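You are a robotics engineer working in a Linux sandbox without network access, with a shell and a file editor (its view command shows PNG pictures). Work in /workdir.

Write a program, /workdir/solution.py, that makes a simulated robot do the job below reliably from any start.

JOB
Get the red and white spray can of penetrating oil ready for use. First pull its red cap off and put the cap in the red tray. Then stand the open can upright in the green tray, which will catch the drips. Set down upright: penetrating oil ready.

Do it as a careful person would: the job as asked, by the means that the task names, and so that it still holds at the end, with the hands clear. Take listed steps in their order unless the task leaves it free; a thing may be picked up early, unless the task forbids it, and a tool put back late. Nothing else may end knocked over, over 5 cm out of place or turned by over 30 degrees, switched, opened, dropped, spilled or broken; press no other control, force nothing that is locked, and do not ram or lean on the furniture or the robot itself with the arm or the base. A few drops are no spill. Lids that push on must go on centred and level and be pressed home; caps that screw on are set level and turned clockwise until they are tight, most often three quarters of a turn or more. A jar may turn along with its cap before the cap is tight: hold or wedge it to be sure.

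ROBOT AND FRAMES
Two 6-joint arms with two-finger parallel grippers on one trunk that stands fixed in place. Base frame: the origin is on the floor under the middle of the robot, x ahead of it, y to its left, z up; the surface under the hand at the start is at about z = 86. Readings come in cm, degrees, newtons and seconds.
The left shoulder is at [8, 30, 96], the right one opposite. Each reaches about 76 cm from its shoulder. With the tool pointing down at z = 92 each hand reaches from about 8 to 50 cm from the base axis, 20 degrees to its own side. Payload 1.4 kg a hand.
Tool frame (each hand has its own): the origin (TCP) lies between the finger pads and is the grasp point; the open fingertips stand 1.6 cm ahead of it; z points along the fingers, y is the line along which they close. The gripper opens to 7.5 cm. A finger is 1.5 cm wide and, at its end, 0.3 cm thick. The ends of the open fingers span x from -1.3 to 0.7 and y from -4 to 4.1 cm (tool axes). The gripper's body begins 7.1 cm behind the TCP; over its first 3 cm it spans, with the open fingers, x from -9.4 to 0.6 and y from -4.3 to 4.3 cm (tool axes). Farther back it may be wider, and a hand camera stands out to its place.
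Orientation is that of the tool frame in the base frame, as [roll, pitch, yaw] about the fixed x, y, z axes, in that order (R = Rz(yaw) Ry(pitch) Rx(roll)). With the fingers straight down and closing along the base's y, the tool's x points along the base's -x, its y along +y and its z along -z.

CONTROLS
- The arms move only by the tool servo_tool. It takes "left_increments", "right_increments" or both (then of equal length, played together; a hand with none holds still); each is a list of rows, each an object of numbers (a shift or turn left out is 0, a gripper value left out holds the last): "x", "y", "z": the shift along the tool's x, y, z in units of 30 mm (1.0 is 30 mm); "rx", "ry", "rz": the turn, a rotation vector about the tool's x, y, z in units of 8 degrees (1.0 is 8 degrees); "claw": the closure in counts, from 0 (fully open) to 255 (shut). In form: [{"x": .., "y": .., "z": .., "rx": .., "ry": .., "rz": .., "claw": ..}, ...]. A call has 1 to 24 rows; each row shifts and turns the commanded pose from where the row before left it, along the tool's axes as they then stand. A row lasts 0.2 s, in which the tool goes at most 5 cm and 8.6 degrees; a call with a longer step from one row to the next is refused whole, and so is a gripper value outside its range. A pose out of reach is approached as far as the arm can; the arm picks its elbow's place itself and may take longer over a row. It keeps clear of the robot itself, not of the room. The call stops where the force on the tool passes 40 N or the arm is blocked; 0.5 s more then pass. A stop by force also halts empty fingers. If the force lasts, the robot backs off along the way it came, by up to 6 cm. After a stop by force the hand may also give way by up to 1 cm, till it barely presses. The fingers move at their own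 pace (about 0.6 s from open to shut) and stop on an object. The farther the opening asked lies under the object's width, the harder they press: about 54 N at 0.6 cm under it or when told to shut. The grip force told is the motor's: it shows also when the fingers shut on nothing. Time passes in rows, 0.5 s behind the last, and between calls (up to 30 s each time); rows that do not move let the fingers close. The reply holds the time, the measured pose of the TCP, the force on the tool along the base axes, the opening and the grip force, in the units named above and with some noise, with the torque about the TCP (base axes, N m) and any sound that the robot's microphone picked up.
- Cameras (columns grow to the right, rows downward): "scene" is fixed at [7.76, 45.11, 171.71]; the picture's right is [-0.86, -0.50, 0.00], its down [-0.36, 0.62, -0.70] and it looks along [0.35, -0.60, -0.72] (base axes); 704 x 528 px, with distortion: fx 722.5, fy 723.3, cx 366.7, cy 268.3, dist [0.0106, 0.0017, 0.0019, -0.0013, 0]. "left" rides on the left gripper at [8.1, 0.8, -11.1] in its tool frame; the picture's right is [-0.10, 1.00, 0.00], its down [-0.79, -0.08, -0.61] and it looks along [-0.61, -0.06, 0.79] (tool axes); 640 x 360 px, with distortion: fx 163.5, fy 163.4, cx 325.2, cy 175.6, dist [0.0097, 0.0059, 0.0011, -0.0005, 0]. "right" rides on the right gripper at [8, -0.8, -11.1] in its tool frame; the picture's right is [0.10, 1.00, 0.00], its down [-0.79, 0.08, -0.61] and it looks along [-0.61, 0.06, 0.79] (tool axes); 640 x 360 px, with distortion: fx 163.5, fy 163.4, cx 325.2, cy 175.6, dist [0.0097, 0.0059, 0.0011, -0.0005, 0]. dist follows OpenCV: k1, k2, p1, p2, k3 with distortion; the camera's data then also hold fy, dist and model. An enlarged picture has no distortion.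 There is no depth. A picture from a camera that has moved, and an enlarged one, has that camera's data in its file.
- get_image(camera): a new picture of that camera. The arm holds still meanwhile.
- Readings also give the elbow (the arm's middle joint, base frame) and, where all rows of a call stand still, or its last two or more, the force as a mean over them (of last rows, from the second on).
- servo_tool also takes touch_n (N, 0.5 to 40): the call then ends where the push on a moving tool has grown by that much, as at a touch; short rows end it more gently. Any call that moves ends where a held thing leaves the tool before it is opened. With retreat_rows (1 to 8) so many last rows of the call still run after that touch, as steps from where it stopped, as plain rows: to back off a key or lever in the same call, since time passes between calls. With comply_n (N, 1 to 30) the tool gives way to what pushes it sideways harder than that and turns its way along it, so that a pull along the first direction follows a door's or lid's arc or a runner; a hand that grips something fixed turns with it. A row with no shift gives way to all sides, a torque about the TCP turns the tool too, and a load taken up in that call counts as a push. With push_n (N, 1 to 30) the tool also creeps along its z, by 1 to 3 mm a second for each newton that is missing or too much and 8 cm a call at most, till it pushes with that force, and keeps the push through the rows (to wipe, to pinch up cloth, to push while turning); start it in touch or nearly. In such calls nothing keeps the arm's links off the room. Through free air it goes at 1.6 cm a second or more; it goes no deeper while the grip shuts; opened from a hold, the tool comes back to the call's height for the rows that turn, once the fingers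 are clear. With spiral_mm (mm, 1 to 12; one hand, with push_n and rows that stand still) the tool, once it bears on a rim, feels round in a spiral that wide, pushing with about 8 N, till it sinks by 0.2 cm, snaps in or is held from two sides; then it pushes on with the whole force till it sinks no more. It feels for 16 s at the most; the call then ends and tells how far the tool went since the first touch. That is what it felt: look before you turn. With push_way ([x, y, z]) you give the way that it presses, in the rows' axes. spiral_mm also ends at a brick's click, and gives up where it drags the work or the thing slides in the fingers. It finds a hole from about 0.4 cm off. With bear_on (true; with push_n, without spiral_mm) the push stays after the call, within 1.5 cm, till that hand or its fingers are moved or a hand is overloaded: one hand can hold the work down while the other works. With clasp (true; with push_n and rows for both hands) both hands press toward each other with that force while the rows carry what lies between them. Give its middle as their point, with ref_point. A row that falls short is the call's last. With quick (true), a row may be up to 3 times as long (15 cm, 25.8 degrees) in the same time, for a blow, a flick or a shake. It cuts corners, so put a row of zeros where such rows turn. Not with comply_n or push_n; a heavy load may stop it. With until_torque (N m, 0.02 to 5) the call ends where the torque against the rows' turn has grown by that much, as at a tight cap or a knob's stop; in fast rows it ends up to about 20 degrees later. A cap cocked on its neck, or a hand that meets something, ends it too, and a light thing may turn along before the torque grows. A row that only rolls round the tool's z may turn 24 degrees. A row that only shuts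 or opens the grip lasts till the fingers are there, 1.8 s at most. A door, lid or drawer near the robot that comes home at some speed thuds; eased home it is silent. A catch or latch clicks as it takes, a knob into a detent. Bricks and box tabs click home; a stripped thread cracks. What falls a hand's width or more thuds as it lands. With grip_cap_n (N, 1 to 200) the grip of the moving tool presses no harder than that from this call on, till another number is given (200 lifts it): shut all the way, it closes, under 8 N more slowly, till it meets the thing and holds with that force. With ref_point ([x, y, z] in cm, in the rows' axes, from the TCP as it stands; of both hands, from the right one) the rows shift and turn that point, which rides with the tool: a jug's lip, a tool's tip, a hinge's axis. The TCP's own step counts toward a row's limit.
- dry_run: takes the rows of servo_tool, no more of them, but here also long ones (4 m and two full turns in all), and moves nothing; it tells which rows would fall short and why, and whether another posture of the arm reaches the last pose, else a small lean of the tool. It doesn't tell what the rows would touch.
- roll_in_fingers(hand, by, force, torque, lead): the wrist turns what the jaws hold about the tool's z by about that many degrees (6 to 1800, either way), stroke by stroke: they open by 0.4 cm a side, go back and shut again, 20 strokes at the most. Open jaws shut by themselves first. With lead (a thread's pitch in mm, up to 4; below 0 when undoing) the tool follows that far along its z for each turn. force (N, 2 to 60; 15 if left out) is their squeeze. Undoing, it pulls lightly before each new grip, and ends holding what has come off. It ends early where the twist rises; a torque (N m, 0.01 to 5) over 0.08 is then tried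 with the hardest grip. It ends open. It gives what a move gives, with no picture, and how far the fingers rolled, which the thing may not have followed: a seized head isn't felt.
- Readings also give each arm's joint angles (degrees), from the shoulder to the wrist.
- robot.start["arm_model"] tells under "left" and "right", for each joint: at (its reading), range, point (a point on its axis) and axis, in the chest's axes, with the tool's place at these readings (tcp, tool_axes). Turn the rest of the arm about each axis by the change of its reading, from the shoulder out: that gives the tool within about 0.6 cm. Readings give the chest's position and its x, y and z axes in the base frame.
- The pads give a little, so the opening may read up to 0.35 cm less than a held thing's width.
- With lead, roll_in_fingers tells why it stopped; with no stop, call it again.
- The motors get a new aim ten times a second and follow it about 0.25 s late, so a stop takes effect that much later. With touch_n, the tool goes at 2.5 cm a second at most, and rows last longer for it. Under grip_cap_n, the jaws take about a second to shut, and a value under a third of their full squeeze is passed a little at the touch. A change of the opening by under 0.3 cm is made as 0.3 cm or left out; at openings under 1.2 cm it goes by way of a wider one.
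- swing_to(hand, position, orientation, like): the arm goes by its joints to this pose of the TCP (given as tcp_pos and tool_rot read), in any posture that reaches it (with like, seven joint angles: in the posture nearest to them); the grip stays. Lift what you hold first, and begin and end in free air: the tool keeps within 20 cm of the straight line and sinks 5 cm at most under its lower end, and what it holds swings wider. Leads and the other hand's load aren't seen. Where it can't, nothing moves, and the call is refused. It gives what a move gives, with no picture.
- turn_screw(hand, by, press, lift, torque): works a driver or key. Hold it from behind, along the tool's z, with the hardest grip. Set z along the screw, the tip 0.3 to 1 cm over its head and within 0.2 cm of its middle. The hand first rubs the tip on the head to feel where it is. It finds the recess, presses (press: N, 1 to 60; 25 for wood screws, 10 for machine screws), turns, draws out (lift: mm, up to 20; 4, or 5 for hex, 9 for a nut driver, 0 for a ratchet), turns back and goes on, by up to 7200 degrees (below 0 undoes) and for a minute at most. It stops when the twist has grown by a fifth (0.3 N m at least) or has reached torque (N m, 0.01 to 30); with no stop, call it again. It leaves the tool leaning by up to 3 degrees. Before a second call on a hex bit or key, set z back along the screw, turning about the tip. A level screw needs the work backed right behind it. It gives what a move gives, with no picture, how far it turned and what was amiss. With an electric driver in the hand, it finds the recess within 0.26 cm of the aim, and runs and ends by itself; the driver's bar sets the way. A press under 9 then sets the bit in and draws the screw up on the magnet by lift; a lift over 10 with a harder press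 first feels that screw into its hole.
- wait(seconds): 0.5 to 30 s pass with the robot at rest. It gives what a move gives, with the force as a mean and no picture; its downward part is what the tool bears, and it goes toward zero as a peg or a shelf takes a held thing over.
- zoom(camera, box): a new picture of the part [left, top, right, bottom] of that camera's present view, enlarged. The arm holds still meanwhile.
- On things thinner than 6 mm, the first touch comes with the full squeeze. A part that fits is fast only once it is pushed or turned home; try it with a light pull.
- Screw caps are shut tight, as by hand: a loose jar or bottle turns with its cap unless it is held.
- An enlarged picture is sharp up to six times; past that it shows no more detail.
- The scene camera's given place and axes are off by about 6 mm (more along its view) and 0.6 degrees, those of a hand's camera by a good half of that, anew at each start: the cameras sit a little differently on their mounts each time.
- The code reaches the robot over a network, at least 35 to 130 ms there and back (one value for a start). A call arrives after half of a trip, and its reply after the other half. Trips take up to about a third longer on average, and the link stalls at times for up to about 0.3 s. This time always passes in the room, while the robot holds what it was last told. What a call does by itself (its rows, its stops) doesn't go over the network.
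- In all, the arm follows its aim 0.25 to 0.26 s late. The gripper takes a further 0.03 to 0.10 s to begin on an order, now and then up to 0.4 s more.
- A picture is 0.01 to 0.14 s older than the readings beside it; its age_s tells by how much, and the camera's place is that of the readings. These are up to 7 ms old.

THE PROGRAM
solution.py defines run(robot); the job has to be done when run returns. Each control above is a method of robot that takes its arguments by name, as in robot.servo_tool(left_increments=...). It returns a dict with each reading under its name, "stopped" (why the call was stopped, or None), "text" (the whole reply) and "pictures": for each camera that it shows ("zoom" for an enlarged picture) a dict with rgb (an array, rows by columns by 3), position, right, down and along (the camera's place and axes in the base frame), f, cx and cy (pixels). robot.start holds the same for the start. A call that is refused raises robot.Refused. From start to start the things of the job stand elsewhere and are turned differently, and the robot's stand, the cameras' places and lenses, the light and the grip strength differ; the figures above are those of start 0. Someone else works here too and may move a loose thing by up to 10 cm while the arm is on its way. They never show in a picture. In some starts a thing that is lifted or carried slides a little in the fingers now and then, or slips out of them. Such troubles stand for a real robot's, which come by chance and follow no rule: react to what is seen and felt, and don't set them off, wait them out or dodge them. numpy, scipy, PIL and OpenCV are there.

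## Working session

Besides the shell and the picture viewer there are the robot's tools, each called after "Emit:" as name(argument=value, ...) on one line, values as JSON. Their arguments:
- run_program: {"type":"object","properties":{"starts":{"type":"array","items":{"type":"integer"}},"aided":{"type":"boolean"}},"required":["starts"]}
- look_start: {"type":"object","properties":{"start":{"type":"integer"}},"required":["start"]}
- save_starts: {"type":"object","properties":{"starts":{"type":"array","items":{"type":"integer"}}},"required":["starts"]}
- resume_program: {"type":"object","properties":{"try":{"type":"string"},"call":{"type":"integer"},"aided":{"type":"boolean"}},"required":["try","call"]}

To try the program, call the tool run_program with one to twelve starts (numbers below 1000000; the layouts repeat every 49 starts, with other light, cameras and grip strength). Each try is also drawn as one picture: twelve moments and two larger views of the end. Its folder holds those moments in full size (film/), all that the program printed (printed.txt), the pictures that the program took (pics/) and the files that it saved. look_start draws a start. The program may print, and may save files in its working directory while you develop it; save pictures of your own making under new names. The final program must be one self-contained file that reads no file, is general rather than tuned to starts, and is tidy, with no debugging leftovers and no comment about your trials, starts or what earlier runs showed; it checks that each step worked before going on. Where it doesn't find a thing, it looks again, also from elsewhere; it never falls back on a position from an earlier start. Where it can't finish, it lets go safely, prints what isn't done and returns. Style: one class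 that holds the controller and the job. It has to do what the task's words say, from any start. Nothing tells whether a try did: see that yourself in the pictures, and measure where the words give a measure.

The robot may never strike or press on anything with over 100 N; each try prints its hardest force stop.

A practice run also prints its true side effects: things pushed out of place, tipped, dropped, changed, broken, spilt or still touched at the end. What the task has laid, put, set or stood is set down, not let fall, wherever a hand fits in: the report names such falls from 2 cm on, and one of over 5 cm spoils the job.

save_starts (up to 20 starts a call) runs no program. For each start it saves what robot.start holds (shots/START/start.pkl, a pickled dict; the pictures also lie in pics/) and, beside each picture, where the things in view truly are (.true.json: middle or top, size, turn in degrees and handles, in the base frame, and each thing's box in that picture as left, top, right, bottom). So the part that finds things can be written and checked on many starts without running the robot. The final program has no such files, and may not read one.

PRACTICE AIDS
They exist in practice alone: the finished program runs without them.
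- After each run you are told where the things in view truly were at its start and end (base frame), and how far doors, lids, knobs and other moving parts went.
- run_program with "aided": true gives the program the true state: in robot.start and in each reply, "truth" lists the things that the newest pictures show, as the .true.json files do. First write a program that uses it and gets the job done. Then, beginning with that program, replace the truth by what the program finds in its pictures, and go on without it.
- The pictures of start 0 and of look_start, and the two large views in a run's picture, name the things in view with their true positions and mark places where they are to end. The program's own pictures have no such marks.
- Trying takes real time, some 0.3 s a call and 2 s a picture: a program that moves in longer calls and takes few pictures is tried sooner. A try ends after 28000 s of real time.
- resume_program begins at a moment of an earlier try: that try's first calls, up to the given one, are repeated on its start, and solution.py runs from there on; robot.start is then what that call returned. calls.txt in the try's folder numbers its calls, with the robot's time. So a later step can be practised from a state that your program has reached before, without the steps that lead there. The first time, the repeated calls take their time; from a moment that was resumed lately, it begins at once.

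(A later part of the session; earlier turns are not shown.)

```bash
cd /workdir && cat src/40_job.py
```

```text
    # ------------------------------------------------------------------ looking

    def look(self, camera, about=MIDDLE):
        picture = self.robot.get_image(camera=camera)['pictures'][camera]
        return self.make_view(picture, camera, about)

    def calibrate(self, hand):
        """Raises the hand and finds out from its fingertips where its camera really sits."""
        self.go(hand, self.pose(hand)[0] + 9 * UP)
        for heading, pitch in ((0.0, 15.0), (-25.0, 5.0), (20.0, 0.0)):
            self.go(hand, np.array([36.0, 30.0 * SIDE[hand], 112.0]),
                    self.tool_axes(heading * SIDE[hand], pitch))
            picture = self.robot.zoom(camera=hand, box=[205, 110, 445, 245])['pictures']['zoom']
            offset = self.mount_offset(self.make_view(picture, hand, MIDDLE), *self.pose(hand))
            self.log(f'mount {hand} {offset}')  # DEBUG
            if offset is not None:
                self.mount[hand] = offset
                break
        self.park(hand)

    def scan(self, scene, kind):
        """Searches the whole scene; a faint likeness counts only near where the thing just was."""
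        thing, before = self.locate(scene, kind, MIDDLE, 45), self.known.get(kind.split()[-1])
        if before and (thing is None or thing['sure'] < 1.2):
            return self.locate(scene, kind, np.r_[before['place'][:2], BENCH], 14)
        return thing

    def find(self, scene, kinds, enough):
        """Searches the whole bench for things, with the hand cameras too if need be."""
        found = {kind: self.scan(scene, kind) for kind in kinds}
        doubtful = [kind for kind in kinds if not found[kind] or found[kind]['sure'] < enough]
        for hand in ('right', 'left'):
            if not doubtful:
                break
            self.go(hand, np.array([29.0, 24.0 * SIDE[hand], 107.0]),
                    self.tool_axes(-35.0 * SIDE[hand], 50.0))
            view = self.look(hand)
            self.park(hand)
            for kind in doubtful.copy():
                thing = self.locate(view, kind, MIDDLE, 45)
                if thing and thing['sure'] > 1.2 and abs(thing['place'][2] - BENCH) < 3.5:
                    doubtful.remove(kind)
                    if not found[kind] or self.apart(thing['place'], found[kind]['place']) > 5:
                        found[kind] = dict(thing, place=np.r_[thing['place'][:2], BENCH])
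        return found

    def survey(self):
        """With the hands parked, finds all things anew and sees how far the job has got."""
        scene = self.look('scene')
        kind = 'can' if self.capped else 'open can'
        found = self.find(scene, (kind, *TRAYS), 0.85)
        if not all(found.values()):
            raise RuntimeError('the can or a tray is not in sight')
        can = found.pop(kind)
        self.known = dict(found, can=can)
        self.map_bench(scene)
        self.can_stood = self.apart(can['place'], found['green']['place']) < 4
        if not self.cap_stowed and can['camera'] == 'scene':
            redness = self.redness(scene, can, SEAM + np.array([1.0, 2.5, 4.0]))
            if redness < 0.15 or redness > 0.4:
                self.capped = redness > 0.4
        if self.capped or self.empty_tray is None:
            self.empty_tray = self.shading(scene, found['red'])
        if not self.capped and not (self.cap_stowed and self.red_tray_filled(scene)):
            cap = self.find(scene, ('cap',), 1.2)['cap']
            if cap and cap['sure'] > 1.25 and self.tray_distance(cap['place'], ('red',)) > 1:
                self.known['cap'], self.cap_stowed = cap, False
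            elif self.red_tray_filled(scene):
                self.cap_stowed = True
            elif self.cap_stowed:
                print('The cap was left in the red tray, but cannot be made out there.')
        self.log(f'survey capped {self.capped} stowed {self.cap_stowed} stood {self.can_stood} {can["place"] - found["green"]["place"]}')  # DEBUG

    def red_tray_filled(self, scene):
        self.log(f'filled {np.std(self.shading(scene, self.known["red"]) - self.empty_tray):.2f}')  # DEBUG
        return np.std(self.shading(scene, self.known['red']) - self.empty_tray) > 0.12

    def glance(self):
        """Brings the trays and the held can up to date, as far as the scene camera shows them."""
        scene = self.look('scene')
        for colour in TRAYS:
            before = self.known[colour]
            tray = self.locate(scene, colour, np.r_[before['place'][:2], BENCH], 14)
            if tray and tray['score'] > 0.45 and tray['seen'] > 0.35:
                moved = np.linalg.norm(tray['place'] - before['place']) > 0.8
                self.known[colour] = tray if moved or tray['seen'] > 0.75 else before
        if self.held['right']:
            kind, foot = 'can' if self.capped else 'open can', self.in_hand('right')['place']
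            can = self.locate(scene, kind, foot - self.skew['right'], 6)
            if can and can['seen'] > 0.3:
                self.skew['right'] = foot - can['place']
            self.known['can']['place'] = foot - self.skew['right']
        return scene

    def in_hand(self, hand):
        """The thing in this hand, where the hand's readings have it."""
        position, tool = self.pose(hand)
        held = self.held[hand]
        return dict(held, place=position + tool @ held['place'], turn=tool @ held['turn'])

    def note_grip(self, hand, thing):
        position, tool = self.pose(hand)
        self.held[hand] = dict(thing, place=(thing['place'] - position) @ tool,
                               turn=tool.T @ thing['turn'])

    def check_grip(self, hand):
        """Looks whether the load still sits well in the fingers, and how; returns the view."""
        before = self.in_hand(hand)
        view = self.look(hand, before['place'])
        thing = self.follow(view, before, 0.6, 3)
        if thing is None or thing['seen'] < 0.4:
            shifted = self.follow(view, before, 1.4, 10)
            if hand == 'left' or shifted and shifted['seen'] > 0.35:
                thing = shifted
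        marks = [0.9, 1.2] if hand == 'right' else [1.5, 2.5]
        self.log(f'grip {hand}: ' + (f'red {self.redness(view, thing, marks):.2f} moved {(thing["place"] - before["place"]) @ self.yawed(self.heading(hand))}' if thing else 'none'))  # DEBUG
        if thing is None or self.redness(view, thing, marks) < 0.65:
            if hand == 'right':                         # the can may hang as low as the bench
                lowest = np.r_[before['place'][:2], BENCH + self.skew[hand][2]]
                self.note_grip(hand, dict(before, place=lowest))
            raise RuntimeError(f'the load has slid in the {hand} hand')
        if np.linalg.norm(thing['place'] - before['place']) > 0.4:
            self.note_grip(hand, thing)
        return view

    # ------------------------------------------------------------------ taking and putting

    def take(self, hand, kind, place, heading, pitch, height, force):
        """Closes in on a standing thing, looking after each step, and shuts the fingers on it."""
        def goal(thing, back, up):
            tool = self.tool_axes(0.0, max(pitch, min(pitch + 1.8 * up, 25.0)))
            if kind == 'cap':                           # from above, as it is no higher than a tray
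                back, up = 0.65 * back, up + 0.55 * back
            offset = [-back - SHORT, 0, height + up]
            return thing['place'] + thing['turn'] @ offset, thing['turn'] @ tool

        self.failed[hand].append(heading)
        expected = {'place': place, 'turn': self.level(hand, heading) @ self.yawed(heading)}
        self.travel(hand, *goal(expected, 16 if hand == 'right' else 13, 5.5))
        if hand == 'right':
            room = self.camera_room(*goal(expected, 0, 0), 4.0)
            self.glance()
            if self.camera_room(*goal(expected, 0, 0), 4.0) < min(room - 1, 1.5):
                raise RuntimeError('a tray has been moved into the way')
        thing = self.locate(self.look(hand, place), kind, place, 14)
        if thing is None or self.apart(thing['place'], place) > 4.5:
            raise RuntimeError(f'the {kind} is not where it was')
        swing = heading
        if thing['kind'] == 'lying cap':                # it is taken along its axis
            swing = 180 * (thing['turn'][:, 0] @ self.forward(heading) < 0)
        thing['turn'] = thing['turn'] @ self.yawed(swing)
        if thing['turn'][:, 0] @ self.forward(heading) < 0.85:
            raise RuntimeError('the cap does not lie as it seemed to')
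        for back, up, slop in APPROACH:
            for _ in range(3):
                if not self.move(hand, *goal(thing, back, up), speed=6):
                    raise RuntimeError(f'the way to the {kind} is blocked')
                view = self.look(hand, thing['place'])
                thing = self.follow(view, thing, 0.25 + back / 12, 0.6 + back / 5)
                if thing is None or self.redness(view, thing, [0.9, 1.2, SEAM + 1.5]) < 0.45:
                    raise RuntimeError(f'the {kind} has been moved')
                error = (goal(thing, back, up)[0] - self.pose(hand)[0]) @ thing['turn']
                self.log(f'stage {back} error {error}')  # DEBUG
                if (np.abs(error) < slop + np.array([back / 3, 0, back / 4 + 0.15])).all():
                    break
        self.aim[hand] = self.pose(hand)
        if not self.shut_hand(hand, force):
            raise RuntimeError(f'the fingers missed the {kind}')
        self.failed[hand].clear()
        self.upright[hand] = thing['turn'][:, 2] @ self.yawed(self.heading(hand))
        self.skew[hand] = thing['place'] - np.r_[place[:2], BENCH]
        self.note_grip(hand, dict(thing, kind='open can' if kind == 'can' else thing['kind']))
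        held = self.held[hand]
        held['place'][1] = -height * held['turn'][1, 2]                 # the fingers centre it

    def grip_pitch(self, hand):
        return np.degrees(np.arcsin(-self.held[hand]['turn'][2, 2]))

    def hold_at(self, hand, foot, heading, lean=0.0):
        """The tool's pose that has the held thing at this place, upright or leaning forward."""
        held = self.held[hand]
        tool = self.tool_axes(0.0, self.grip_pitch(hand))
        righting = Rotation.align_vectors([self.upright[hand]], [tool @ held['turn'][:, 2]])[0]
        facing = Rotation.from_euler('yz', [lean, heading], degrees=True)
        tool = (facing * righting).as_matrix() @ tool
        return foot - tool @ held['place'], tool

    def set_down(self, hand, foot, heading, lean=0.0):
        """Lowers the held thing till it stands. False if it came down on a rim or the like."""
        self.sink(hand, *self.hold_at(hand, foot, heading, lean))
        self.log(f'set down error {self.in_hand(hand)["place"] - foot}')  # DEBUG
        load = self.in_hand(hand)
        tipped = (load['kind'] == 'cap'
                  and self.redness(self.look(hand, foot), load, [CAP_HEIGHT + 1]) > 0.5)
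        if load['kind'] == 'cap': self.log('tipped ' + ' '.join(f'{self.redness(self.last, load, [CAP_HEIGHT + h]):.2f}' for h in (-.3, .2, .5, 1, 1.5)))  # DEBUG
        if load['place'][2] < foot[2] + 1.6 and not tipped:
            return True
        self.go(hand, *self.hold_at(hand, foot + HOVER * UP, heading, lean), speed=5)
        self.check_grip(hand)
        return False

    def carry_can(self, foot, heading):
        """Carries the can in short legs, clear of the trays' rims, to hover over a place.

        The open can is short above the grip, so over bare bench it is kept low: if it slips, it
        comes to stand between the fingers. It leans there, which raises the hand's camera.
        """
        skew = self.skew['right']
        start, facing = self.in_hand('right')['place'] - skew, self.heading('right')
        way = np.linspace(start, foot, 31)
        bare = (self.tray_distance(way) > RADIUS + 2) & (self.on_map(self.clutter, way) < 0.03)
        low = 0.0 if self.capped else np.cumprod(bare)[1:].mean()       # as a share of the way
        legs = max(self.apart(foot, start) / 9, abs(heading - facing) / 25)
        stops = [(share, HOVER, 0.0) for share in np.linspace(low, 1, int(legs * (1 - low)) + 2)]
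        if low:
            lean = max(15 - self.grip_pitch('right'), 0)
            stops[:0] = [(share, SKIM, lean) for share in np.linspace(0, low, int(legs * low) + 2)]
        self.log(f'carry {self.apart(foot, start):.1f} low {low:.2f} clutter {self.on_map(self.clutter, way).max():.2f}')  # DEBUG
        for share, height, lean in stops[int(start[2] > BENCH + TRAY_RIM + 0.8):]:
            place = np.r_[(start + share * (foot - start))[:2], BENCH + height] + skew
            pose = self.hold_at('right', place, facing + share * (heading - facing), lean)
            self.go('right', *pose, 0.8, speed=8)
            self.check_grip('right')

    def put_aside(self, hand):
        """Stands the load, by feel, on the nearest free spot of the bench."""
        skew, heading = self.skew[hand], self.heading(hand)
        foot = self.in_hand(hand)['place'] - skew
        spots = self.grid(np.r_[foot[:2], BENCH], 20, 1.0)
        grips, tool = self.hold_at(hand, spots, heading)
        room = np.min([self.tray_distance(spots) - RADIUS,
                       self.on_map(self.inside_edge, spots) + 1 - RADIUS,
                       self.camera_room(grips, tool) + 1, self.slack(hand, grips, tool) / 5], 0)
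        if hand == 'left':
            can = self.known['can']['place']
            away = (foot - can) * [1, 1, 0] - 2 * self.forward(heading)
            room = np.minimum(room, (spots - can) @ away / np.linalg.norm(away) - 11)
        distance = self.apart(spots, foot)
        cost = distance + np.interp(room, [-9, 1, 3.5], [105, 4, 0])
        cost += 20 * self.on_map(self.clutter, spots)
        spot = spots[np.argmin(cost)]
        if distance[np.argmin(cost)] > 1.5:
            for place in (foot, spot):
                place = np.r_[place[:2], max(foot[2], BENCH + HOVER)]
                self.go(hand, *self.hold_at(hand, place + skew, heading), 0.8, speed=8)
            self.go(hand, *self.hold_at(hand, spot + skew + 1.5 * UP, heading), speed=5)
        self.sink(hand, *self.hold_at(hand, spot + skew, heading))

    def let_go(self):
        """Sets down what the hands hold and parks them."""
        for hand in SIDE:
            if self.held[hand] and self.gripping(hand) and (hand == 'right' or not self.capped):
                self.put_aside(hand)
            if self.held[hand] and hand == 'right':
                self.known['can']['place'] = self.in_hand(hand)['place'] - self.skew[hand]
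            if self.pose(hand)[0][0] > 28 or self.now[hand + '_finger_gap'] < 7:
                self.withdraw(hand)
                self.park(hand)

    # ------------------------------------------------------------------ the job

    def hold_can(self):
        """Takes the can with the right hand and stands it where both hands reach it well."""
        foot = self.known['can']['place']
        options = []
        for pitch, height in CAN_GRIPS:
            plan = self.plan_pull(foot, pitch, height)
            heading, score = self.best_heading('right', foot, pitch, height, plan['right'])
            direct = self.rate('right', foot, np.array([plan['right']]), pitch, height)[0]
            if plan['stay'] and direct > 0.35:
                heading, score = plan['right'], direct + 0.4
            options.append((min(plan['score'], score) + 0.2 * score - 0.04 * pitch,
                            heading, pitch, height))
        _, heading, pitch, height = max(options)
        self.take('right', 'can', foot, heading, pitch, height, FIRM)
        self.glance()
        plan = self.plan_pull(self.known['can']['place'], pitch, height)
        self.log(f'plan {pitch} {height} pick {heading} ' + ' '.join(f'{k} {np.round(v * 1.0, 2)}' for k, v in plan.items()))  # DEBUG
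        if not plan['stay'] or abs(heading - plan['right']) > 7:
            self.carry_can(plan['spot'], plan['right'])
            if not self.set_down('right', plan['spot'] + self.skew['right'], plan['right']):
                raise RuntimeError('the can came down on something')
            self.check_grip('right')
            self.glance()
        return plan['left'], plan['left pitch']

    def pull_cap(self, heading, pitch):
        """Pulls the cap straight up, harder step by step, and holds the can down to match."""
        stand = self.pose('right')
        for _ in range(3):
            self.strain('right', stand, -1.0)
        foot = self.known['can']['place']
        self.take('left', 'can', foot, heading, pitch, SEAM + CAP_GRIP, self.squeeze)
        self.squeeze += 8                               # should the fingers slip off
        can, grip = self.in_hand('left'), self.pose('left')
        self.note_grip('left', dict(can, kind='cap', place=can['place'] + SEAM * can['turn'][:, 2]))
        for _ in range(20):
            if self.now['right_contact_force'][2] + self.now['left_contact_force'][2] < 4:
                self.strain('right', stand, -1.3)
            self.strain('left', grip, 1.0)
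            can_rise = max(self.pose('right')[0][2] - stand[0][2], 0)
            if self.pose('left')[0][2] - grip[0][2] - can_rise > 1.8:
                break
        else:
            raise RuntimeError('the cap did not come off')
        self.log(f'pulled in {_ + 1} steps')  # DEBUG
        self.capped = False
        self.go('left', grip[0] + 5.5 * UP, grip[1], 0.8, speed=5)
        self.shut_hand('left', LIGHT)
        self.relax('right')
        self.check_grip('left')
        self.go('left', grip[0] + 5.5 * UP - 11 * self.forward(heading), grip[1], speed=8)

    def fetch_cap(self):
        """Takes the loose cap from the bench with the left hand."""
        cap = self.known.get('cap')
        if cap is None:
            raise RuntimeError('the cap is not in sight')
        foot, headings = cap['place'], np.arange(-150.0, 100.0, 5.0)
        if cap['kind'] == 'lying cap':
            axis = np.degrees(np.arctan2(cap['turn'][1, 0], cap['turn'][0, 0]))
            headings = (axis + np.array([0.0, 180.0]) + 180) % 360 - 180
        fingers = [foot + 4.3 * self.forward(headings + side) for side in (-115, -80, 80, 115)]
        room = 2 * self.tray_distance(np.array(fingers)).min(0) - 1
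        scores = {pitch: np.minimum(self.rate('left', foot, headings, pitch, CAP_GRIP), room)
                  - 0.001 * np.abs(headings + 40) - 0.005 * pitch for pitch in (42.0, 55.0, 68.0)}
        pitch = max(scores, key=lambda option: scores[option].max())
        self.log(f'fetch {cap["kind"]} pitch {pitch} heading {headings[np.argmax(scores[pitch])]} score {scores[pitch].max():.2f}')  # DEBUG
        if scores[pitch].max() < -1.1:
            raise RuntimeError('the cap lies where the hand cannot take it')
        self.take('left', 'cap', foot, headings[np.argmax(scores[pitch])], pitch, CAP_GRIP, LIGHT)
        self.go('left', self.pose('left')[0] + 6 * UP, speed=6)
        self.check_grip('left')

    def lower_cap(self):
        """Brings the cap over the red tray, as the hand's camera sees both, and sets it down.

        False if the tray was not where it seemed to be.
        """
        place = self.known['red']['place']
        pitch = np.clip(self.grip_pitch('left'), 32, 40)
        lean = pitch - self.grip_pitch('left')
        low_side = RADIUS * abs(np.sin(np.radians(lean))) * UP
        heading, _ = self.best_heading('left', place, pitch, CAP_GRIP, self.heading('left'))
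        self.log(f'put left {_:.2f} at {heading}')  # DEBUG
        before = place + low_side + (HOVER + 0.8) * UP - 5 * self.forward(heading)
        self.travel('left', *self.hold_at('left', before, heading, lean))
        self.failed['left'].append(heading)
        tray = self.locate(self.check_grip('left'), 'red', place, 14)
        if tray is None or tray['sure'] < 0.9:
            return False
        if self.apart(tray['place'], place) > 4.5:
            place = tray['place'] - self.skew['left']
            self.known['red'] = dict(tray, place=np.r_[place[:2], BENCH])
            return False
        self.upright['left'] = tray['turn'][:, 2] @ self.yawed(heading)
        over = tray['place'] + low_side + HOVER * UP
        self.go('left', *self.hold_at('left', over, heading, lean), speed=6)
        tray = self.follow(self.check_grip('left'), tray, 0.5, 1.5)
        if tray is None:
            return False
        bench = np.r_[tray['place'][:2], (tray['place'][2] + BENCH + self.skew['left'][2]) / 2]
        return self.set_down('left', bench + low_side + TRAY_FLOOR * UP, heading, lean)

    def stow_cap(self):
        """Leaves the cap in the red tray."""
        start = self.pose('left')
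        for _ in range(5):
            self.glance()
            if self.lower_cap():
                break
            self.log('SETBACK again')  # DEBUG
            self.travel('left', *start)
        else:
            raise RuntimeError('the cap does not get into the red tray')
        self.withdraw('left')
        self.park('left')
        self.cap_stowed = True
        if not self.red_tray_filled(self.glance()):
            raise RuntimeError('the cap is not seen in the red tray')

    def fetch_can(self):
        """Takes the open can with the right hand."""
        foot = self.known['can']['place']
        options = []
        for pitch, height in CAN_GRIPS:
            heading, score = self.best_heading('right', foot, pitch, height, 40)
            options.append((score - 0.05 * pitch, heading, pitch, height))
        self.take('right', 'open can', foot, *max(options)[1:], FIRM)
        self.glance()

    def stand_can(self):
        """Centres the can over the green tray, as the scene camera sees both, and sets it down."""
        grip = self.grip_pitch('right'), np.linalg.norm(self.held['right']['place'])
        for _ in range(6):
            tray = self.known['green']['place']
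            heading, _ = self.best_heading('right', tray, *grip, self.heading('right'))
            self.log(f'put right {_:.2f} at {heading}')  # DEBUG
            self.carry_can(tray, heading)
            self.glance()
            floor = np.r_[self.known['green']['place'][:2], BENCH + TRAY_FLOOR]
            if (self.apart(floor, self.known['can']['place']) < 0.7
                    and self.set_down('right', floor + self.skew['right'], heading)):
                break
        else:
            raise RuntimeError('the can does not get into the green tray')
        self.withdraw('right')
        self.park('right')

    def work(self):
        """Does the steps that the last survey showed to be still open."""
        if not self.cap_stowed:
            if self.capped:
                self.pull_cap(*self.hold_can())
            else:
                self.fetch_cap()
            self.stow_cap()
        if not self.can_stood:
            if not self.held['right']:
                self.fetch_can()
            self.stand_can()

    def run(self):
        for hand in SIDE:
            self.calibrate(hand)
        for attempts_left in range(ATTEMPTS, -1, -1):
            try:
                self.let_go()
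                self.survey()
                if self.cap_stowed and self.can_stood or not attempts_left:
                    break
                self.work()
            except (RuntimeError, ValueError, ArithmeticError, self.robot.Refused) as setback:
                print(f'Setback: {setback}.')
                self.log(f'SETBACK {setback}')  # DEBUG
        steps = {'the cap is still on the can': not self.capped,
                 'the cap is not in the red tray': self.cap_stowed,
                 'the can does not stand in the green tray': self.can_stood}
        undone = [text for text, done in steps.items() if not done]
        print(f'Not done: {"; ".join(undone)}.' if undone else 'Penetrating oil ready.')


def run(robot):
    OilCanJob(robot).run()
```

```bash
cd /workdir && ls runs/038_start18411 runs/038_start18411/pics | head -120; wc -l runs/038_start18411/calls.txt; cut -c1-150 runs/038_start18411/calls.txt | sed -n 40,200p
```

```text
runs/038_start18411:
calls.txt
film
film.png
pics
printed.txt
solution.py

runs/038_start18411/pics:
000_left.json
000_left.png
000_right.json
000_right.png
000_scene.json
000_scene.png
004_zoom.json
004_zoom.png
009_zoom.json
009_zoom.png
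011_scene.json
011_scene.png
013_scene.json
013_scene.png
014_right.json
014_right.png
016_right.json
016_right.png
019_right.json
019_right.png
021_right.json
021_right.png
023_right.json
023_right.png
025_right.json
025_right.png
028_right.json
028_right.png
030_scene.json
030_scene.png
033_right.json
033_right.png
037_right.json
037_right.png
048_right.json
048_right.png
049_scene.json
049_scene.png
055_left.json
055_left.png
057_left.json
057_left.png
059_left.json
059_left.png
062_left.json
062_left.png
064_left.json
064_left.png
066_left.json
066_left.png
068_left.json
068_left.png
088_left.json
088_left.png
091_scene.json
091_scene.png
093_left.json
093_left.png
096_left.json
096_left.png
098_scene.json
098_scene.png
100_left.json
100_left.png
103_left.json
103_left.png
109_left.json
109_left.png
111_left.json
111_left.png
113_scene.json
113_scene.png
115_left.json
115_left.png
117_left.json
117_left.png
121_scene.json
121_scene.png
123_left.json
123_left.png
126_left.json
126_left.png
128_scene.json
128_scene.png
130_left.json
130_left.png
132_left.json
132_left.png
160_scene.json
160_scene.png
162_left.json
162_left.png
164_left.json
164_left.png
166_left.json
166_left.png
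168_left.json
168_left.png
171_left.json
171_left.png
173_left.json
173_left.png
175_left.json
175_left.png
178_left.json
178_left.png
179_scene.json
179_scene.png
181_left.json
181_left.png
185_left.json
248 runs/038_start18411/calls.txt
40 52.6 s servo_tool
41 52.7 s get_image
42 52.9 s get_image
43 54.4 s servo_tool
44 55.7 s servo_tool
45 56.9 s servo_tool
46 61.2 s servo_tool
47 61.3 s get_image
48 63.5 s servo_tool
49 63.6 s get_image
50 65.3 s servo_tool
51 65.5 s get_image
52 66.7 s servo_tool
53 66.9 s get_image
54 68.2 s servo_tool
55 68.3 s get_image
56 69.7 s servo_tool
57 69.8 s get_image
58 71.1 s servo_tool
59 71.2 s get_image
60 73.8 s servo_tool
61 75.0 s servo_tool
62 76.3 s servo_tool
63 77.6 s servo_tool
64 78.8 s servo_tool
65 80.1 s servo_tool
66 81.5 s servo_tool
67 82.8 s servo_tool
68 84.1 s servo_tool
69 85.6 s servo_tool
70 86.9 s servo_tool
71 88.5 s servo_tool
72 90.6 s servo_tool
73 92.5 s servo_tool
74 94.5 s servo_tool
75 94.7 s get_image
76 97.0 s servo_tool
77 97.2 s get_image
78 101.2 s servo_tool
79 101.5 s get_image
80 103.8 s servo_tool
81 103.9 s get_image
82 107.8 s servo_tool
83 108.0 s get_image
84 112.2 s servo_tool
85 112.4 s get_image
86 114.7 s servo_tool
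87 114.8 s get_image
88 116.3 s servo_tool
89 117.8 s servo_tool
90 119.3 s servo_tool
91 121.1 s servo_tool
92 121.2 s get_image
93 122.7 s servo_tool
94 122.9 s get_image
95 127.2 s servo_tool
96 127.4 s get_image
97 130.8 s servo_tool
98 130.9 s get_image
99 133.2 s servo_tool
100 133.4 s get_image
101 136.9 s servo_tool
102 138.1 s servo_tool
103 138.3 s get_image
104 143.2 s servo_tool
105 143.4 s get_image
106 145.7 s servo_tool
107 145.8 s get_image
108 150.7 s servo_tool
109 150.8 s get_image
110 154.1 s servo_tool
111 154.2 s get_image
112 156.4 s servo_tool
113 156.5 s get_image
114 159.8 s servo_tool
115 161.1 s servo_tool
116 162.8 s servo_tool
117 166.9 s servo_tool
118 168.4 s servo_tool
119 169.8 s servo_tool
120 171.3 s servo_tool
121 172.7 s servo_tool
122 174.2 s servo_tool
123 175.6 s servo_tool
124 176.9 s servo_tool
125 178.6 s servo_tool
126 180.0 s servo_tool
127 184.3 s servo_tool
128 185.7 s servo_tool
129 187.0 s servo_tool
130 189.3 s servo_tool
131 190.8 s servo_tool
132 192.1 s servo_tool
133 193.7 s servo_tool
134 195.2 s servo_tool
135 199.8 s servo_tool
136 200.0 s get_image
137 203.4 s servo_tool
138 203.5 s get_image
139 206.2 s servo_tool
140 206.3 s get_image
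141 208.2 s servo_tool
142 208.4 s get_image
143 209.7 s servo_tool
144 209.8 s get_image
145 211.2 s servo_tool
146 211.3 s get_image
147 212.6 s servo_tool
148 212.8 s get_image
149 214.1 s servo_tool
150 214.3 s get_image
151 217.2 s servo_tool
152 219.1 s servo_tool
153 219.2 s get_image
154 219.5 s get_image
155 222.3 s servo_tool
156 222.4 s get_image
157 224.3 s servo_tool
158 225.2 s servo_tool
159 226.1 s servo_tool
160 226.3 s get_image
161 227.4 s servo_tool
162 228.4 s servo_tool
163 229.5 s servo_tool
164 230.7 s servo_tool
165 231.8 s servo_tool
166 233.1 s servo_tool
167 234.6 s servo_tool
168 236.0 s servo_tool
169 237.7 s servo_tool
170 237.8 s get_image
171 239.1 s servo_tool
172 239.3 s get_image
173 242.0 s servo_tool
174 242.1 s get_image
175 244.6 s servo_tool
176 244.8 s get_image
177 246.9 s servo_tool
178 247.0 s get_image
179 249.6 s servo_tool
180 249.8 s get_image
181 251.8 s servo_tool
182 252.0 s get_image
183 254.2 s servo_tool
184 254.4 s get_image
185 255.9 s servo_tool
186 257.3 s servo_tool
187 258.8 s servo_tool
188 260.3 s servo_tool
189 261.7 s servo_tool
190 263.0 s servo_tool
191 263.1 s get_image
192 264.6 s servo_tool
193 266.1 s servo_tool
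194 267.4 s servo_tool
195 269.1 s servo_tool
196 270.5 s servo_tool
197 273.8 s servo_tool
198 273.9 s get_image
199 277.0 s servo_tool
200 277.2 s get_image
```

```bash
cd /workdir && cat mont.py; cat src/20_vision.py src/25_calib.py src/90_dev.py
```

```text
import sys,cv2,numpy as np
def mont(files,out,cols=4,w=480):
    ims=[cv2.imread(f) if isinstance(f,str) else f for f in files]
    h=int(w*ims[0].shape[0]/ims[0].shape[1])
    ims=[cv2.resize(i,(w,h),interpolation=cv2.INTER_AREA) for i in ims]
    while len(ims)%cols: ims.append(np.zeros_like(ims[0]))
    cv2.imwrite(out,np.vstack([np.hstack(ims[i:i+cols]) for i in range(0,len(ims),cols)]))
if __name__=='__main__':
    mont(sys.argv[4:],sys.argv[1],int(sys.argv[2]),int(sys.argv[3]))
    # ------------------------------------------------------------------ pictures

    @staticmethod
    def project(view, points):
        """Pixels and depths of points given in the base frame."""
        local = (points - view['eye']) @ view['axes']
        depth = np.maximum(local[..., 2], 1.0)
        return local[..., :2] / depth[..., None] * view['f'] + view['centre'], depth

    @staticmethod
    def sample(image, pixels):
        """Values of an image at these pixels, zero outside it."""
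        where = np.moveaxis(pixels[..., ::-1], -1, 0)
        if image.ndim == 2:
            return ndimage.map_coordinates(image, where, order=1)
        return np.stack([ndimage.map_coordinates(image[..., i], where, order=1)
                         for i in range(image.shape[2])], -1)

    def make_view(self, picture, camera, about):
        """A picture without distortion, with colour maps judged against the bench near `about`."""
        rgb = picture['rgb']
        shown = np.ones(rgb.shape[:2], np.float32)
        f, cx, cy = picture['f'], picture['cx'], picture['cy']
        if 'dist' in picture:
            lens = np.array([[f, 0, cx], [0, picture['fy'], cy], [0, 0, 1]])
            ideal = np.array([[f, 0, cx], [0, f, cy], [0, 0, 1]])
            rgb, shown = (cv2.undistort(image, lens, np.array(picture['dist'], float), None, ideal)
                          for image in (rgb, shown))
        axes = np.column_stack([picture['right'], picture['down'], picture['along']])
        rgb = cv2.GaussianBlur(rgb.astype(np.float32), (0, 0), 0.6)
        view = {'camera': camera, 'rgb': rgb, 'f': f, 'centre': np.array([cx, cy]), 'axes': axes,
                'eye': picture['position'] + axes @ self.mount[camera],
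                'shown': ndimage.minimum_filter(shown, 5, mode='constant')}
        view['level'] = np.eye(3) if camera == 'scene' else self.level(camera, self.heading(camera))
        log = np.log(rgb + 8)
        tint = np.dstack([log[..., 1] - log[..., 0], log[..., 1] - log[..., 2], log[..., 1]])
        ground = self.grid(np.r_[about[:2], BENCH], 22, 1.0)
        seen = self.sample(tint, self.project(view, ground)[0])
        seen = seen[(seen[:, :2].sum(1) > 0.14) & (seen[:, 0] > 0.03) & (seen[:, 2] > 4.0)]
        if len(seen) > 100:
            self.bench_tint[camera] = np.median(seen, 0)
        a, b, light = np.moveaxis(tint - self.bench_tint[camera], -1, 0)
        view['red'] = np.clip((-a - 0.45) / 0.25, 0, 1) * np.clip((0.45 - b) / 0.15, 0, 1)
        view['green'] = np.clip((np.minimum(a, b) - 0.05) / 0.1, 0, 1)
        for colour in TRAYS:                            # the trays bear white labels
            view[colour] = np.maximum(view[colour], ndimage.binary_fill_holes(view[colour] > 0.9))
        view['bench'] = np.clip(1.8 - np.hypot(a, b) / 0.08, 0, 1) * (light > -0.42)
        paler = (-a - b) / self.bench_tint[camera][:2].sum()
        view['label'] = np.clip((rgb[..., 0] - 70) / 30, 0, 1) * np.clip((paler - 0.35) / 0.2, 0, 1)
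        view['metal'] = view['label']
        return view

    # ------------------------------------------------------------------ finding things

    @staticmethod
    def grid(centre, radius, step, heights=(0.0,)):
        """Points on a square grid within a radius of the centre, at these heights over it."""
        ticks = np.arange(-int(radius / step), int(radius / step) + 1) * step
        points = np.stack(np.meshgrid(ticks, ticks, heights), -1).reshape(-1, 3)
        return centre + points[np.hypot(points[:, 0], points[:, 1]) <= radius]

    @staticmethod
    def ring(radius, height, angles):
        """Points on level circles round the z axis; the angles are in radians."""
        return np.stack(np.broadcast_arrays(radius * np.cos(angles), radius * np.sin(angles),
                                            height), -1).reshape(-1, 3)

    def round_probes(self, kind, eye_height):
        """Points on and around a can or cap, x toward the camera, with the colours to expect."""
        front = np.radians([-45, -15, 15, 45])
        flanks = np.radians([-90, 90])

        def rings(radius, heights, angles):
            return self.ring(radius, np.array(heights, float)[:, None], angles)

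        probes = []
        if kind != 'open can':
            foot = SEAM if kind == 'can' else 0.0
            far = 0.0 if eye_height < foot + CAP_HEIGHT else np.pi
            above = rings(RADIUS, [foot + CAP_HEIGHT + 1.2], front + far)
            beside = rings(RADIUS + 1.2, foot + np.array([1, 2, 3, 4]), flanks)
            probes += [(rings(RADIUS, foot + np.array([0.9, 2.3, 3.7]), front), {'red': 1.0}),
                       (np.vstack([above, beside]), {'red': -0.7})]
        elif eye_height > CAN_TOP:
            dome = self.ring(2.3, 13.8, np.arange(8) * np.pi / 4)
            above = rings(RADIUS, [16.5], front + np.pi)
            beside = rings(RADIUS + 1.2, [11, 13], flanks)
            probes += [(dome, {'label': 0.9, 'red': -0.5, 'bench': -0.9}),
                       (np.vstack([above, beside]), {'label': -0.7})]
        if kind == 'cap':
            probes.append((rings(RADIUS + 1.5, [0.0], front), {'red': -0.5}))
        else:
            probes += [(rings(RADIUS, [7, 9.5, 11.8], front),
                        {'label': 0.7, 'red': -0.7, 'bench': -0.7}),
                       (rings(RADIUS, [np.mean(BAND)], front), {'red': 0.6, 'bench': -0.4}),
                       (rings(RADIUS + 1.2, [1, 3, 5], flanks), {'label': -0.3})]
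        return probes

    def tray_probes(self, colour, yaw, toward_eye):
        """Points inside and just outside a tray's outline, with the colours to expect."""
        turn = self.yawed(yaw)
        ticks = np.linspace(-4.3, 4.3, 4)
        inside = np.stack(np.meshgrid(ticks, ticks, [0.3, 2.7]), -1).reshape(-1, 3) @ turn.T
        outside = []
        for quarter in range(4):
            wall = self.yawed(yaw + 90 * quarter)
            height = 0.0 if wall[:, 0] @ toward_eye > 0 else TRAY_RIM
            outside += [wall @ [6.8, along, height] for along in ticks]
        return [(inside, {colour: 1.0, 'bench': -1.0}), (np.array(outside), {colour: -1.0})]

    def search(self, view, kind, about, radius):
        """Yields the three likeliest places of a thing's foot on a grid, as (score, place, yaw)."""
        distance = np.linalg.norm(about - view['eye'])
        heights = [0.0] if view['camera'] == 'scene' else np.linspace(-0.12, 0.12, 7) * distance
        places = self.grid(about, radius, 0.7 if radius < 20 else 1.0, heights)
        toward = (view['eye'] - places) * [1, 1, 0]
        toward /= np.linalg.norm(toward, axis=1, keepdims=True) + 1e-9
        if kind in TRAYS:
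            frames = np.eye(3)[None]
            trials = [(yaw, self.tray_probes(kind, yaw, view['eye'] - about))
                      for yaw in range(0, 90, 18)]
        else:
            frames = np.stack([toward, np.cross(UP, toward), 0 * toward + UP], 1)
            trials = [(0, self.round_probes(kind, view['eye'][2] - about[2]))]
        scores = np.zeros((len(trials), len(places)))
        for score, (_, probes) in zip(scores, trials):
            for points, colours in probes:
                pixels = self.project(view, places[:, None] + points @ frames)[0]
                expected = sum(weight * view[name] for name, weight in colours.items())
                score += self.sample(expected, pixels).mean(1)
            score /= sum(max(0, *colours.values()) for _, colours in probes)
        merit = scores - 0.3 * np.linalg.norm(places - about, axis=1) / radius
        if kind == 'cap':                               # the red tray's corners look much like it
            merit[:, self.tray_distance(places, ('red',)) < 2.0] = -np.inf
        for _ in range(3):
            trial, top = np.unravel_index(np.argmax(merit), merit.shape)
            yield scores[trial, top], places[top], trials[trial][0]
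            merit[:, np.linalg.norm(places - places[top], axis=1) < 2.0] = -np.inf

    @staticmethod
    def silhouette(points, eye):
        """The closed outline of a convex cloud of points as seen from the eye."""
        ahead = points.mean(0) - eye
        ahead /= np.linalg.norm(ahead)
        across = np.linalg.svd(ahead[None])[2][1:]
        flat = (points - eye) @ across.T / ((points - eye) @ ahead)[:, None]
        order = cv2.convexHull(flat.astype(np.float32) * 1000, returnPoints=False).ravel()
        return points[np.r_[order, order[0]]]

    def outline(self, kind, eye):
        """A thing's visible edges in its own frame: a list of (polyline, inner point, colour)."""
        if kind in TRAYS:
            heights = np.array([[0.0], [TRAY_RIM]])
            corners = [self.ring(0.5, heights, np.radians([0, 45, 90]) + i * np.pi / 2)
                       + np.r_[(TRAY - 0.5) * sign, 0]
                       for i, sign in enumerate([(1, 1), (-1, 1), (-1, -1), (1, -1)])]
            return [(self.silhouette(np.vstack(corners), eye), UP * TRAY_RIM / 2, kind)]
        if kind == 'lying cap':
            ends = self.ring(RADIUS, np.array([[-0.5], [0.5]]) * CAP_HEIGHT, CIRCLE)
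            return [(self.silhouette(ends[:, ::-1] + UP * RADIUS, eye), UP * RADIUS, 'red')]
        facing = np.arctan2(eye[1], eye[0])
        spread = np.arccos(min(RADIUS / np.hypot(eye[0], eye[1]), 0.95))
        near = facing + spread * np.linspace(-0.8, 0.8, 13)

        def flanks(low, high, colour):
            return [(self.ring(RADIUS, np.array([low, high]), facing + sign * spread),
                     UP * (low + high) / 2, colour) for sign in (-1, 1)]

        def crest(profile, colour):
            shape = np.vstack([[RADIUS, 0.0], profile])
            rim = self.silhouette(self.ring(shape[:, :1], shape[:, 1:], facing + CIRCLE), eye)[:-1]
            rim = np.roll(rim, -np.argmin(rim[:, 2]), 0)
            return rim[rim[:, 2] > 0], UP * (profile[0, 1] - 1.5), colour

        edges = []
        if kind != 'open can':
            foot = SEAM if kind == 'can' else 0.0
            top = foot + CAP_HEIGHT
            edges += flanks(foot + 0.3, top - 0.7, 'red')
            edges += [crest([RADIUS, top] - np.array([[0, 0.6], [0.18, 0.18], [0.6, 0]]), 'red'),
                      (self.ring(RADIUS, foot, near), self.ring(2.5, top - 2, facing)[0], 'red')]
        elif eye[2] > CAN_TOP:
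            edges.append(crest(DOME, 'metal'))
        if kind != 'cap':
            middle = self.ring(2.5, 3.0, facing)[0]
            edges += flanks(BAND[0] + 0.1, BAND[1], 'red') + flanks(BAND[1], SEAM - 0.5, 'label')
            edges.append((self.ring(RADIUS, BAND[0], near), middle, 'red'))
        return edges

    def edge_points(self, view, kind, place, turn, span):
        """Looks across the expected outline for the true one.

        Returns points of the outline in the thing's frame, the pixels at which they were found,
        the outward normals there, and how clear each edge is.
        """
        points, ahead, inner, colours = [], [], [], []
        for line, middle, colour in self.outline(kind, (view['eye'] - place) @ turn):
            run = np.r_[0, np.cumsum(np.linalg.norm(np.diff(line, axis=0), axis=1))]
            spacing = 0.7 if colour == 'label' else min(0.35, run[-1] / 6)
            at = np.arange(0.1, run[-1] - 0.05, spacing)
            for store, shift in ((points, 0.0), (ahead, 0.05)):
                store.append(np.column_stack([np.interp(at + shift, run, c) for c in line.T]))
            inner += [middle] * len(at)
            colours += [colour] * len(at)
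        points, colours = np.vstack(points), np.array(colours)
        pixels, depth = self.project(view, place + points @ turn.T)
        along = self.project(view, place + np.vstack(ahead) @ turn.T)[0] - pixels
        normals = along[:, ::-1] * [1, -1] / (np.linalg.norm(along, axis=1, keepdims=True) + 1e-9)
        outward = pixels - self.project(view, place + np.array(inner) @ turn.T)[0]
        normals *= np.sign((normals * outward).sum(1))[:, None]
        blur = 6                                        # half pixels on each side of an edge
        reach = int(2 * span * view['f'] / np.median(depth)) + 2
        offsets = np.arange(-reach - blur, reach + blur + 1) / 2
        lines = pixels[:, None] + offsets[:, None] * normals[:, None]
        member = np.zeros(lines.shape[:2])
        for colour in set(colours):
            member[colours == colour] = self.sample(view[colour], lines[colours == colour])
        drop = -ndimage.correlate1d(member, np.sign(np.arange(-blur, blur + 1)) / blur, axis=1)
        drop[:, :blur] = drop[:, -blur:] = 0
        best = np.argmax(drop * (1 - 0.5 * (offsets / offsets[-1]) ** 2), 1)
        rows = np.arange(len(points))
        window = np.clip(best[:, None] + np.arange(-blur, blur + 1), 0, len(offsets) - 1)
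        patch = lines[rows[:, None], window]
        shades = self.sample(view['rgb'], patch)
        shades = np.where(np.isin(colours, ('label', 'metal'))[:, None, None], shades,
                          shades - shades.mean(2, keepdims=True))
        first, last = shades[:, :2].mean(1), shades[:, -2:].mean(1)
        share = np.einsum('nkc,nc->nk', shades - last[:, None], first - last)
        share = np.clip(share / (((first - last) ** 2).sum(1)[:, None] + 1e-6), 0, 1)
        found = pixels + (offsets[best] + (share.sum(1) - blur - 0.5) / 2)[:, None] * normals
        shown = self.sample(view['shown'], patch).min(1) > 0.99
        trusted = shown & ((colours != 'label') | (span < 0.9))    # the print has edges of its own
        return points, found, normals, np.clip(drop[rows, best] * 2 - 0.5, 0, 1) * trusted

    def refine(self, view, thing, shift, tilt, yaw, spans):
        """Fits a thing's pose to the edges in a picture, and notes the share of them that fit.

        `shift`, `tilt` and `yaw` tell how far the given pose may be off, `spans` how far to look
        for the edges in each round. The scene camera is too far off to tell a thing's height.
        """
        kind = thing['kind']
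        rise = 0.01 if view['camera'] == 'scene' else shift
        yaw = yaw if kind in (*TRAYS, 'lying cap') else 0.01
        spread = np.r_[shift, shift, rise, np.radians([tilt, tilt, yaw])]
        state = np.zeros(6)

        def pose(x):
            return thing['place'] + x[:3], Rotation.from_rotvec(x[3:]).as_matrix() @ thing['turn']

        def misfit(x):
            place, turn = pose(x)
            return ((self.project(view, place + points @ turn.T)[0] - found) * normals).sum(1)

        for span in spans:
            points, found, normals, clear = self.edge_points(view, kind, *pose(state), span)
            per_cm = view['f'] / self.project(view, pose(state)[0])[1]
            noise = max(0.6, 0.2 * span * per_cm)
            for _ in range(5):
                error = misfit(state)
                slope = np.column_stack([(misfit(state + 1e-4 * e) - error) / 1e-4
                                         for e in np.eye(6)])
                weight = 0.3 * clear / (1 + (error / noise) ** 2) ** 2 / noise ** 2
                state = state - np.linalg.solve(
                    slope.T @ (weight[:, None] * slope) + np.diag(spread ** -2.0),
                    slope.T @ (weight * error) + state / spread ** 2)
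        fitting = (clear > 0.3) & (np.abs(misfit(state)) < max(1.2, 0.15 * per_cm))
        return dict(thing, place=pose(state)[0], turn=pose(state)[1], seen=fitting.mean())

    def locate(self, view, kind, about, radius):
        """Finds a thing within a radius of `about`; None if it isn't there.

        Its 'score' tells how well the colours match, 'seen' how much of the outline does, and
        'sure' is the sum of both.
        """
        tilt = 0.01 if view['camera'] == 'scene' else 3
        fits = []
        for score, place, yaw in self.search(view, kind, about, radius):
            guesses = [(kind, yaw)]
            if kind in TRAYS:
                guesses.append((kind, yaw + 90))
            if kind == 'cap':
                guesses += [('lying cap', axis) for axis in range(0, 180, 30)]
            for shape, angle in guesses:
                guess = {'kind': shape, 'place': place, 'turn': view['level'] @ self.yawed(angle)}
                fit = self.refine(view, guess, 3, tilt, 20, (1.5, 1.0, 0.6, 0.4))
                fits.append(dict(fit, score=score, sure=score + fit['seen'], camera=view['camera']))
        merits = [fit['sure'] - 0.3 * np.linalg.norm(fit['place'] - about) / radius for fit in fits]
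        thing = fits[np.argmax(merits)]
        self.note(view, thing, thing['score'])  # DEBUG
        return thing if thing['score'] > 0.25 and thing['sure'] > 0.6 else None

    def follow(self, view, thing, shift, tilt):
        """Fits a thing again that should be close to where it was; None if it isn't there."""
        thing = self.refine(view, thing, shift, tilt, 4, (0.4 + shift, 0.5, 0.35))
        self.note(view, thing, None)  # DEBUG
        return thing if thing['seen'] > 0.15 else None

    def redness(self, view, thing, heights):
        """The greatest share of red round the near side of a can or cap at one of these heights.

        It is NaN if one of the heights is out of the picture.
        """
        eye = (view['eye'] - thing['place']) @ thing['turn']
        angles = np.arctan2(eye[1], eye[0]) + np.linspace(-1.0, 1.0, 21)
        points = self.ring(RADIUS, np.array(heights)[:, None], angles).reshape(len(heights), -1, 3)
        pixels = self.project(view, thing['place'] + points @ thing['turn'].T)[0]
        shown = self.sample(view['shown'], pixels) > 0.99
        counts = np.where(shown.sum(1) > 6, shown.sum(1), np.nan)
        return np.max((self.sample(view['red'], pixels) * shown).sum(1) / counts)

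    def shading(self, view, tray):
        """The brightness over the middle of a tray."""
        pixels = self.project(view, self.grid(tray['place'], 3.5, 0.25, [TRAY_RIM]))[0]
        return np.log(self.sample(view['rgb'], pixels).sum(1) + 20)

    def mount_offset(self, view, tcp, tool):
        """How far a hand camera sits off its given place, judged by the open fingertips."""
        grey = view['rgb'].mean(2)
        rays, tips = [], []
        for sign in (1, -1):
            corners = tcp + (FINGER_END * [1, sign, 1]) @ tool.T
            tips.append(corners[0])
            pixels = self.project(view, corners)[0]
            pattern = np.full((50, 50), 200, np.uint8)
            for face, shade in (([0, 3, 4, 5], 110), ([0, 1, 2, 3], 30)):
                polygon = np.int32((pixels[face] - pixels[0] + [25, 14]) * 16)
                cv2.fillPoly(pattern, [polygon], shade, cv2.LINE_AA, 4)
            left, top = np.int32(pixels[0]) - [55, 44]
            fit = cv2.matchTemplate(grey[top:top + 110, left:left + 110], np.float32(pattern),
                                    cv2.TM_CCOEFF_NORMED)
            if fit.max() < 0.8:
                return None
            row, column = np.unravel_index(np.argmax(fit), fit.shape)
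            rays.append(([left + 25 + column, top + 14 + row] - view['centre']) / view['f'])
        system = np.vstack([np.column_stack([np.eye(2), -ray]) for ray in rays])
        local = (np.array(tips) - view['eye']) @ view['axes']
        wanted = (local[:, :2] - local[:, 2:] * rays).ravel()
        offset = np.linalg.lstsq(system, wanted, rcond=None)[0]
        misfit = np.abs(system @ offset - wanted).max()
        return offset if misfit < 0.12 and np.linalg.norm(offset) < 2.0 else None



import pickle, traceback
np.set_printoptions(precision=2, suppress=True, linewidth=200)


class Dev(OilCanJob):
    def __init__(self, robot):
        super().__init__(robot)
        self.pics, self.lines = [], []
        self.calls = 0

    def log(self, text):
        self.lines.append(f'{self.now["time"]:6.1f} {text}')

    def note(self, view, thing, score):
        kind, place, turn, seen = thing['kind'], thing['place'], thing['turn'], thing['seen']
        entry = self.pics[view['index']]
        entry['fits'].append((kind, {'place': place, 'turn': turn, 'seen': seen, 'score': score}))
        name = {'can': 'penetrating oil can', 'open can': 'penetrating oil can', 'cap': 'lid', 'lying cap': 'lid', 'red': 'red reject tray', 'green': 'green pass tray'}[kind]
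        true = [t for t in entry['truth'] or [] if t['name'] == name]
        err = place - (np.array(true[0]['centre']) - [0, 0, true[0]['size'][2] / 2]) if true else ''
        err = f'{err} tilt {true[0].get("tilt")}' if true and true[0].get('tilt') else err
        self.log(f'  #{view["index"]} {view["camera"]} {kind} {place} up {np.degrees(turn[:2, 2]).round(1)} seen {seen:.2f} score {score if score is None else round(score, 2)} err {err}')

    def make_view(self, picture, camera, about):
        view = super().make_view(picture, camera, about)
        view['index'] = len(self.pics); self.last = view
        self.pics.append(dict(pic=picture, cam=camera, tag=f'{self.now["time"]:.0f}s', truth=self.robot.truth, mount=self.mount[camera], about=about, fits=[],
                              read={k: v for k, v in self.now.items() if k not in ('pictures', 'truth')}))
        return view

    def send(self, hand, rows, **options):
        result = super().send(hand, rows, **options)
        L = self.now
        extra = [l for l in L['text'].split('\n') if l and not l.startswith(('time', 'left_', 'right_', 'chest', 'left joints', 'right joints'))]
        p, R = self.pose(hand)
        aim = getattr(self, 'wanted', None); self.wanted = None
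        lead = f'L{self.aim[hand][0] - p} ' if self.held[hand] else ''
        self.log(f'c{self.robot.count} {hand[0]} {p} h{self.heading(hand):.0f} p{-np.degrees(np.arcsin(R[2, 2])):.0f} r{np.degrees(np.arcsin(R[2, 1])):.0f} ' + (f'e{p - aim} ' if aim is not None else '')
                 + lead + f'F{np.array(L[hand + "_contact_force"]).round(0)} gap {L[hand + "_finger_gap"]} g{L[hand + "_grasp_force"]:.0f} {options.get("push_n", "")} {str(extra)[:260] if extra else ""}')
        return result

    def move(self, hand, position, *a, **k):
        self.wanted = position
        return super().move(hand, position, *a, **k)


class Spy:
    def __init__(self, robot):
        self.inner, self.truth, self.count = robot, None, 0

    def __getattr__(self, name):
        value = getattr(self.inner, name)
        if name in ('start', 'Refused'):
            return value

        def call(**k):
            reply = value(**k)
            self.count += 1
            self.truth = reply.get('truth')
            return reply
        return call


def run(robot):
    job = Dev(Spy(robot))
    try:
        job.run()
    except Exception:
        job.log(traceback.format_exc()); print("CRASH", traceback.format_exc()[-200:])
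    pickle.dump(job.pics, open('log.pkl', 'wb'))
    open('log.txt', 'w').write('\n'.join(job.lines) + '\n')
```

```bash
cd /workdir && ls runs/038_start18411/pics/*.png | xargs -n1 basename | tr '\n' ' '; python - <<'E'
from PIL import Image, ImageDraw
import glob,os
fs=sorted(glob.glob('runs/038_start18411/pics/*_left.png'))
fs=[f for f in fs if 88<=int(os.path.basename(f)[:3])<=135]
W,H=480,270
im=Image.new('RGB',(W*3,H*((len(fs)+2)//3)))
for i,f in enumerate(fs):
    a=Image.open(f).convert('RGB').crop((110,60,530,296)).resize((W,H))
    ImageDraw.Draw(a).text((3,3),os.path.basename(f),fill='yellow')
    im.paste(a,(i%3*W,i//3*H))
im.save('v/m1.png')
E
```

```text
000_left.png 000_right.png 000_scene.png 004_zoom.png 009_zoom.png 011_scene.png 013_scene.png 014_right.png 016_right.png 019_right.png 021_right.png 023_right.png 025_right.png 028_right.png 030_scene.png 033_right.png 037_right.png 048_right.png 049_scene.png 055_left.png 057_left.png 059_left.png 062_left.png 064_left.png 066_left.png 068_left.png 088_left.png 091_scene.png 093_left.png 096_left.png 098_scene.png 100_left.png 103_left.png 109_left.png 111_left.png 113_scene.png 115_left.png 117_left.png 121_scene.png 123_left.png 126_left.png 128_scene.png 130_left.png 132_left.png 160_scene.png 162_left.png 164_left.png 166_left.png 168_left.png 171_left.png 173_left.png 175_left.png 178_left.png 179_scene.png 181_left.png 185_left.png 196_left.png 198_left.png 200_scene.png 202_left.png 204_left.png 206_scene.png 208_left.png 210_left.png 218_left.png 225_scene.png 227_scene.png 228_right.png 230_right.png 232_right.png 234_right.png 236_right.png 238_right.png 240_scene.png 244_right.png 248_right.png 250_right.png 253_right.png 257_right.png 259_right.png 260_scene.png 277_scene.png 
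```

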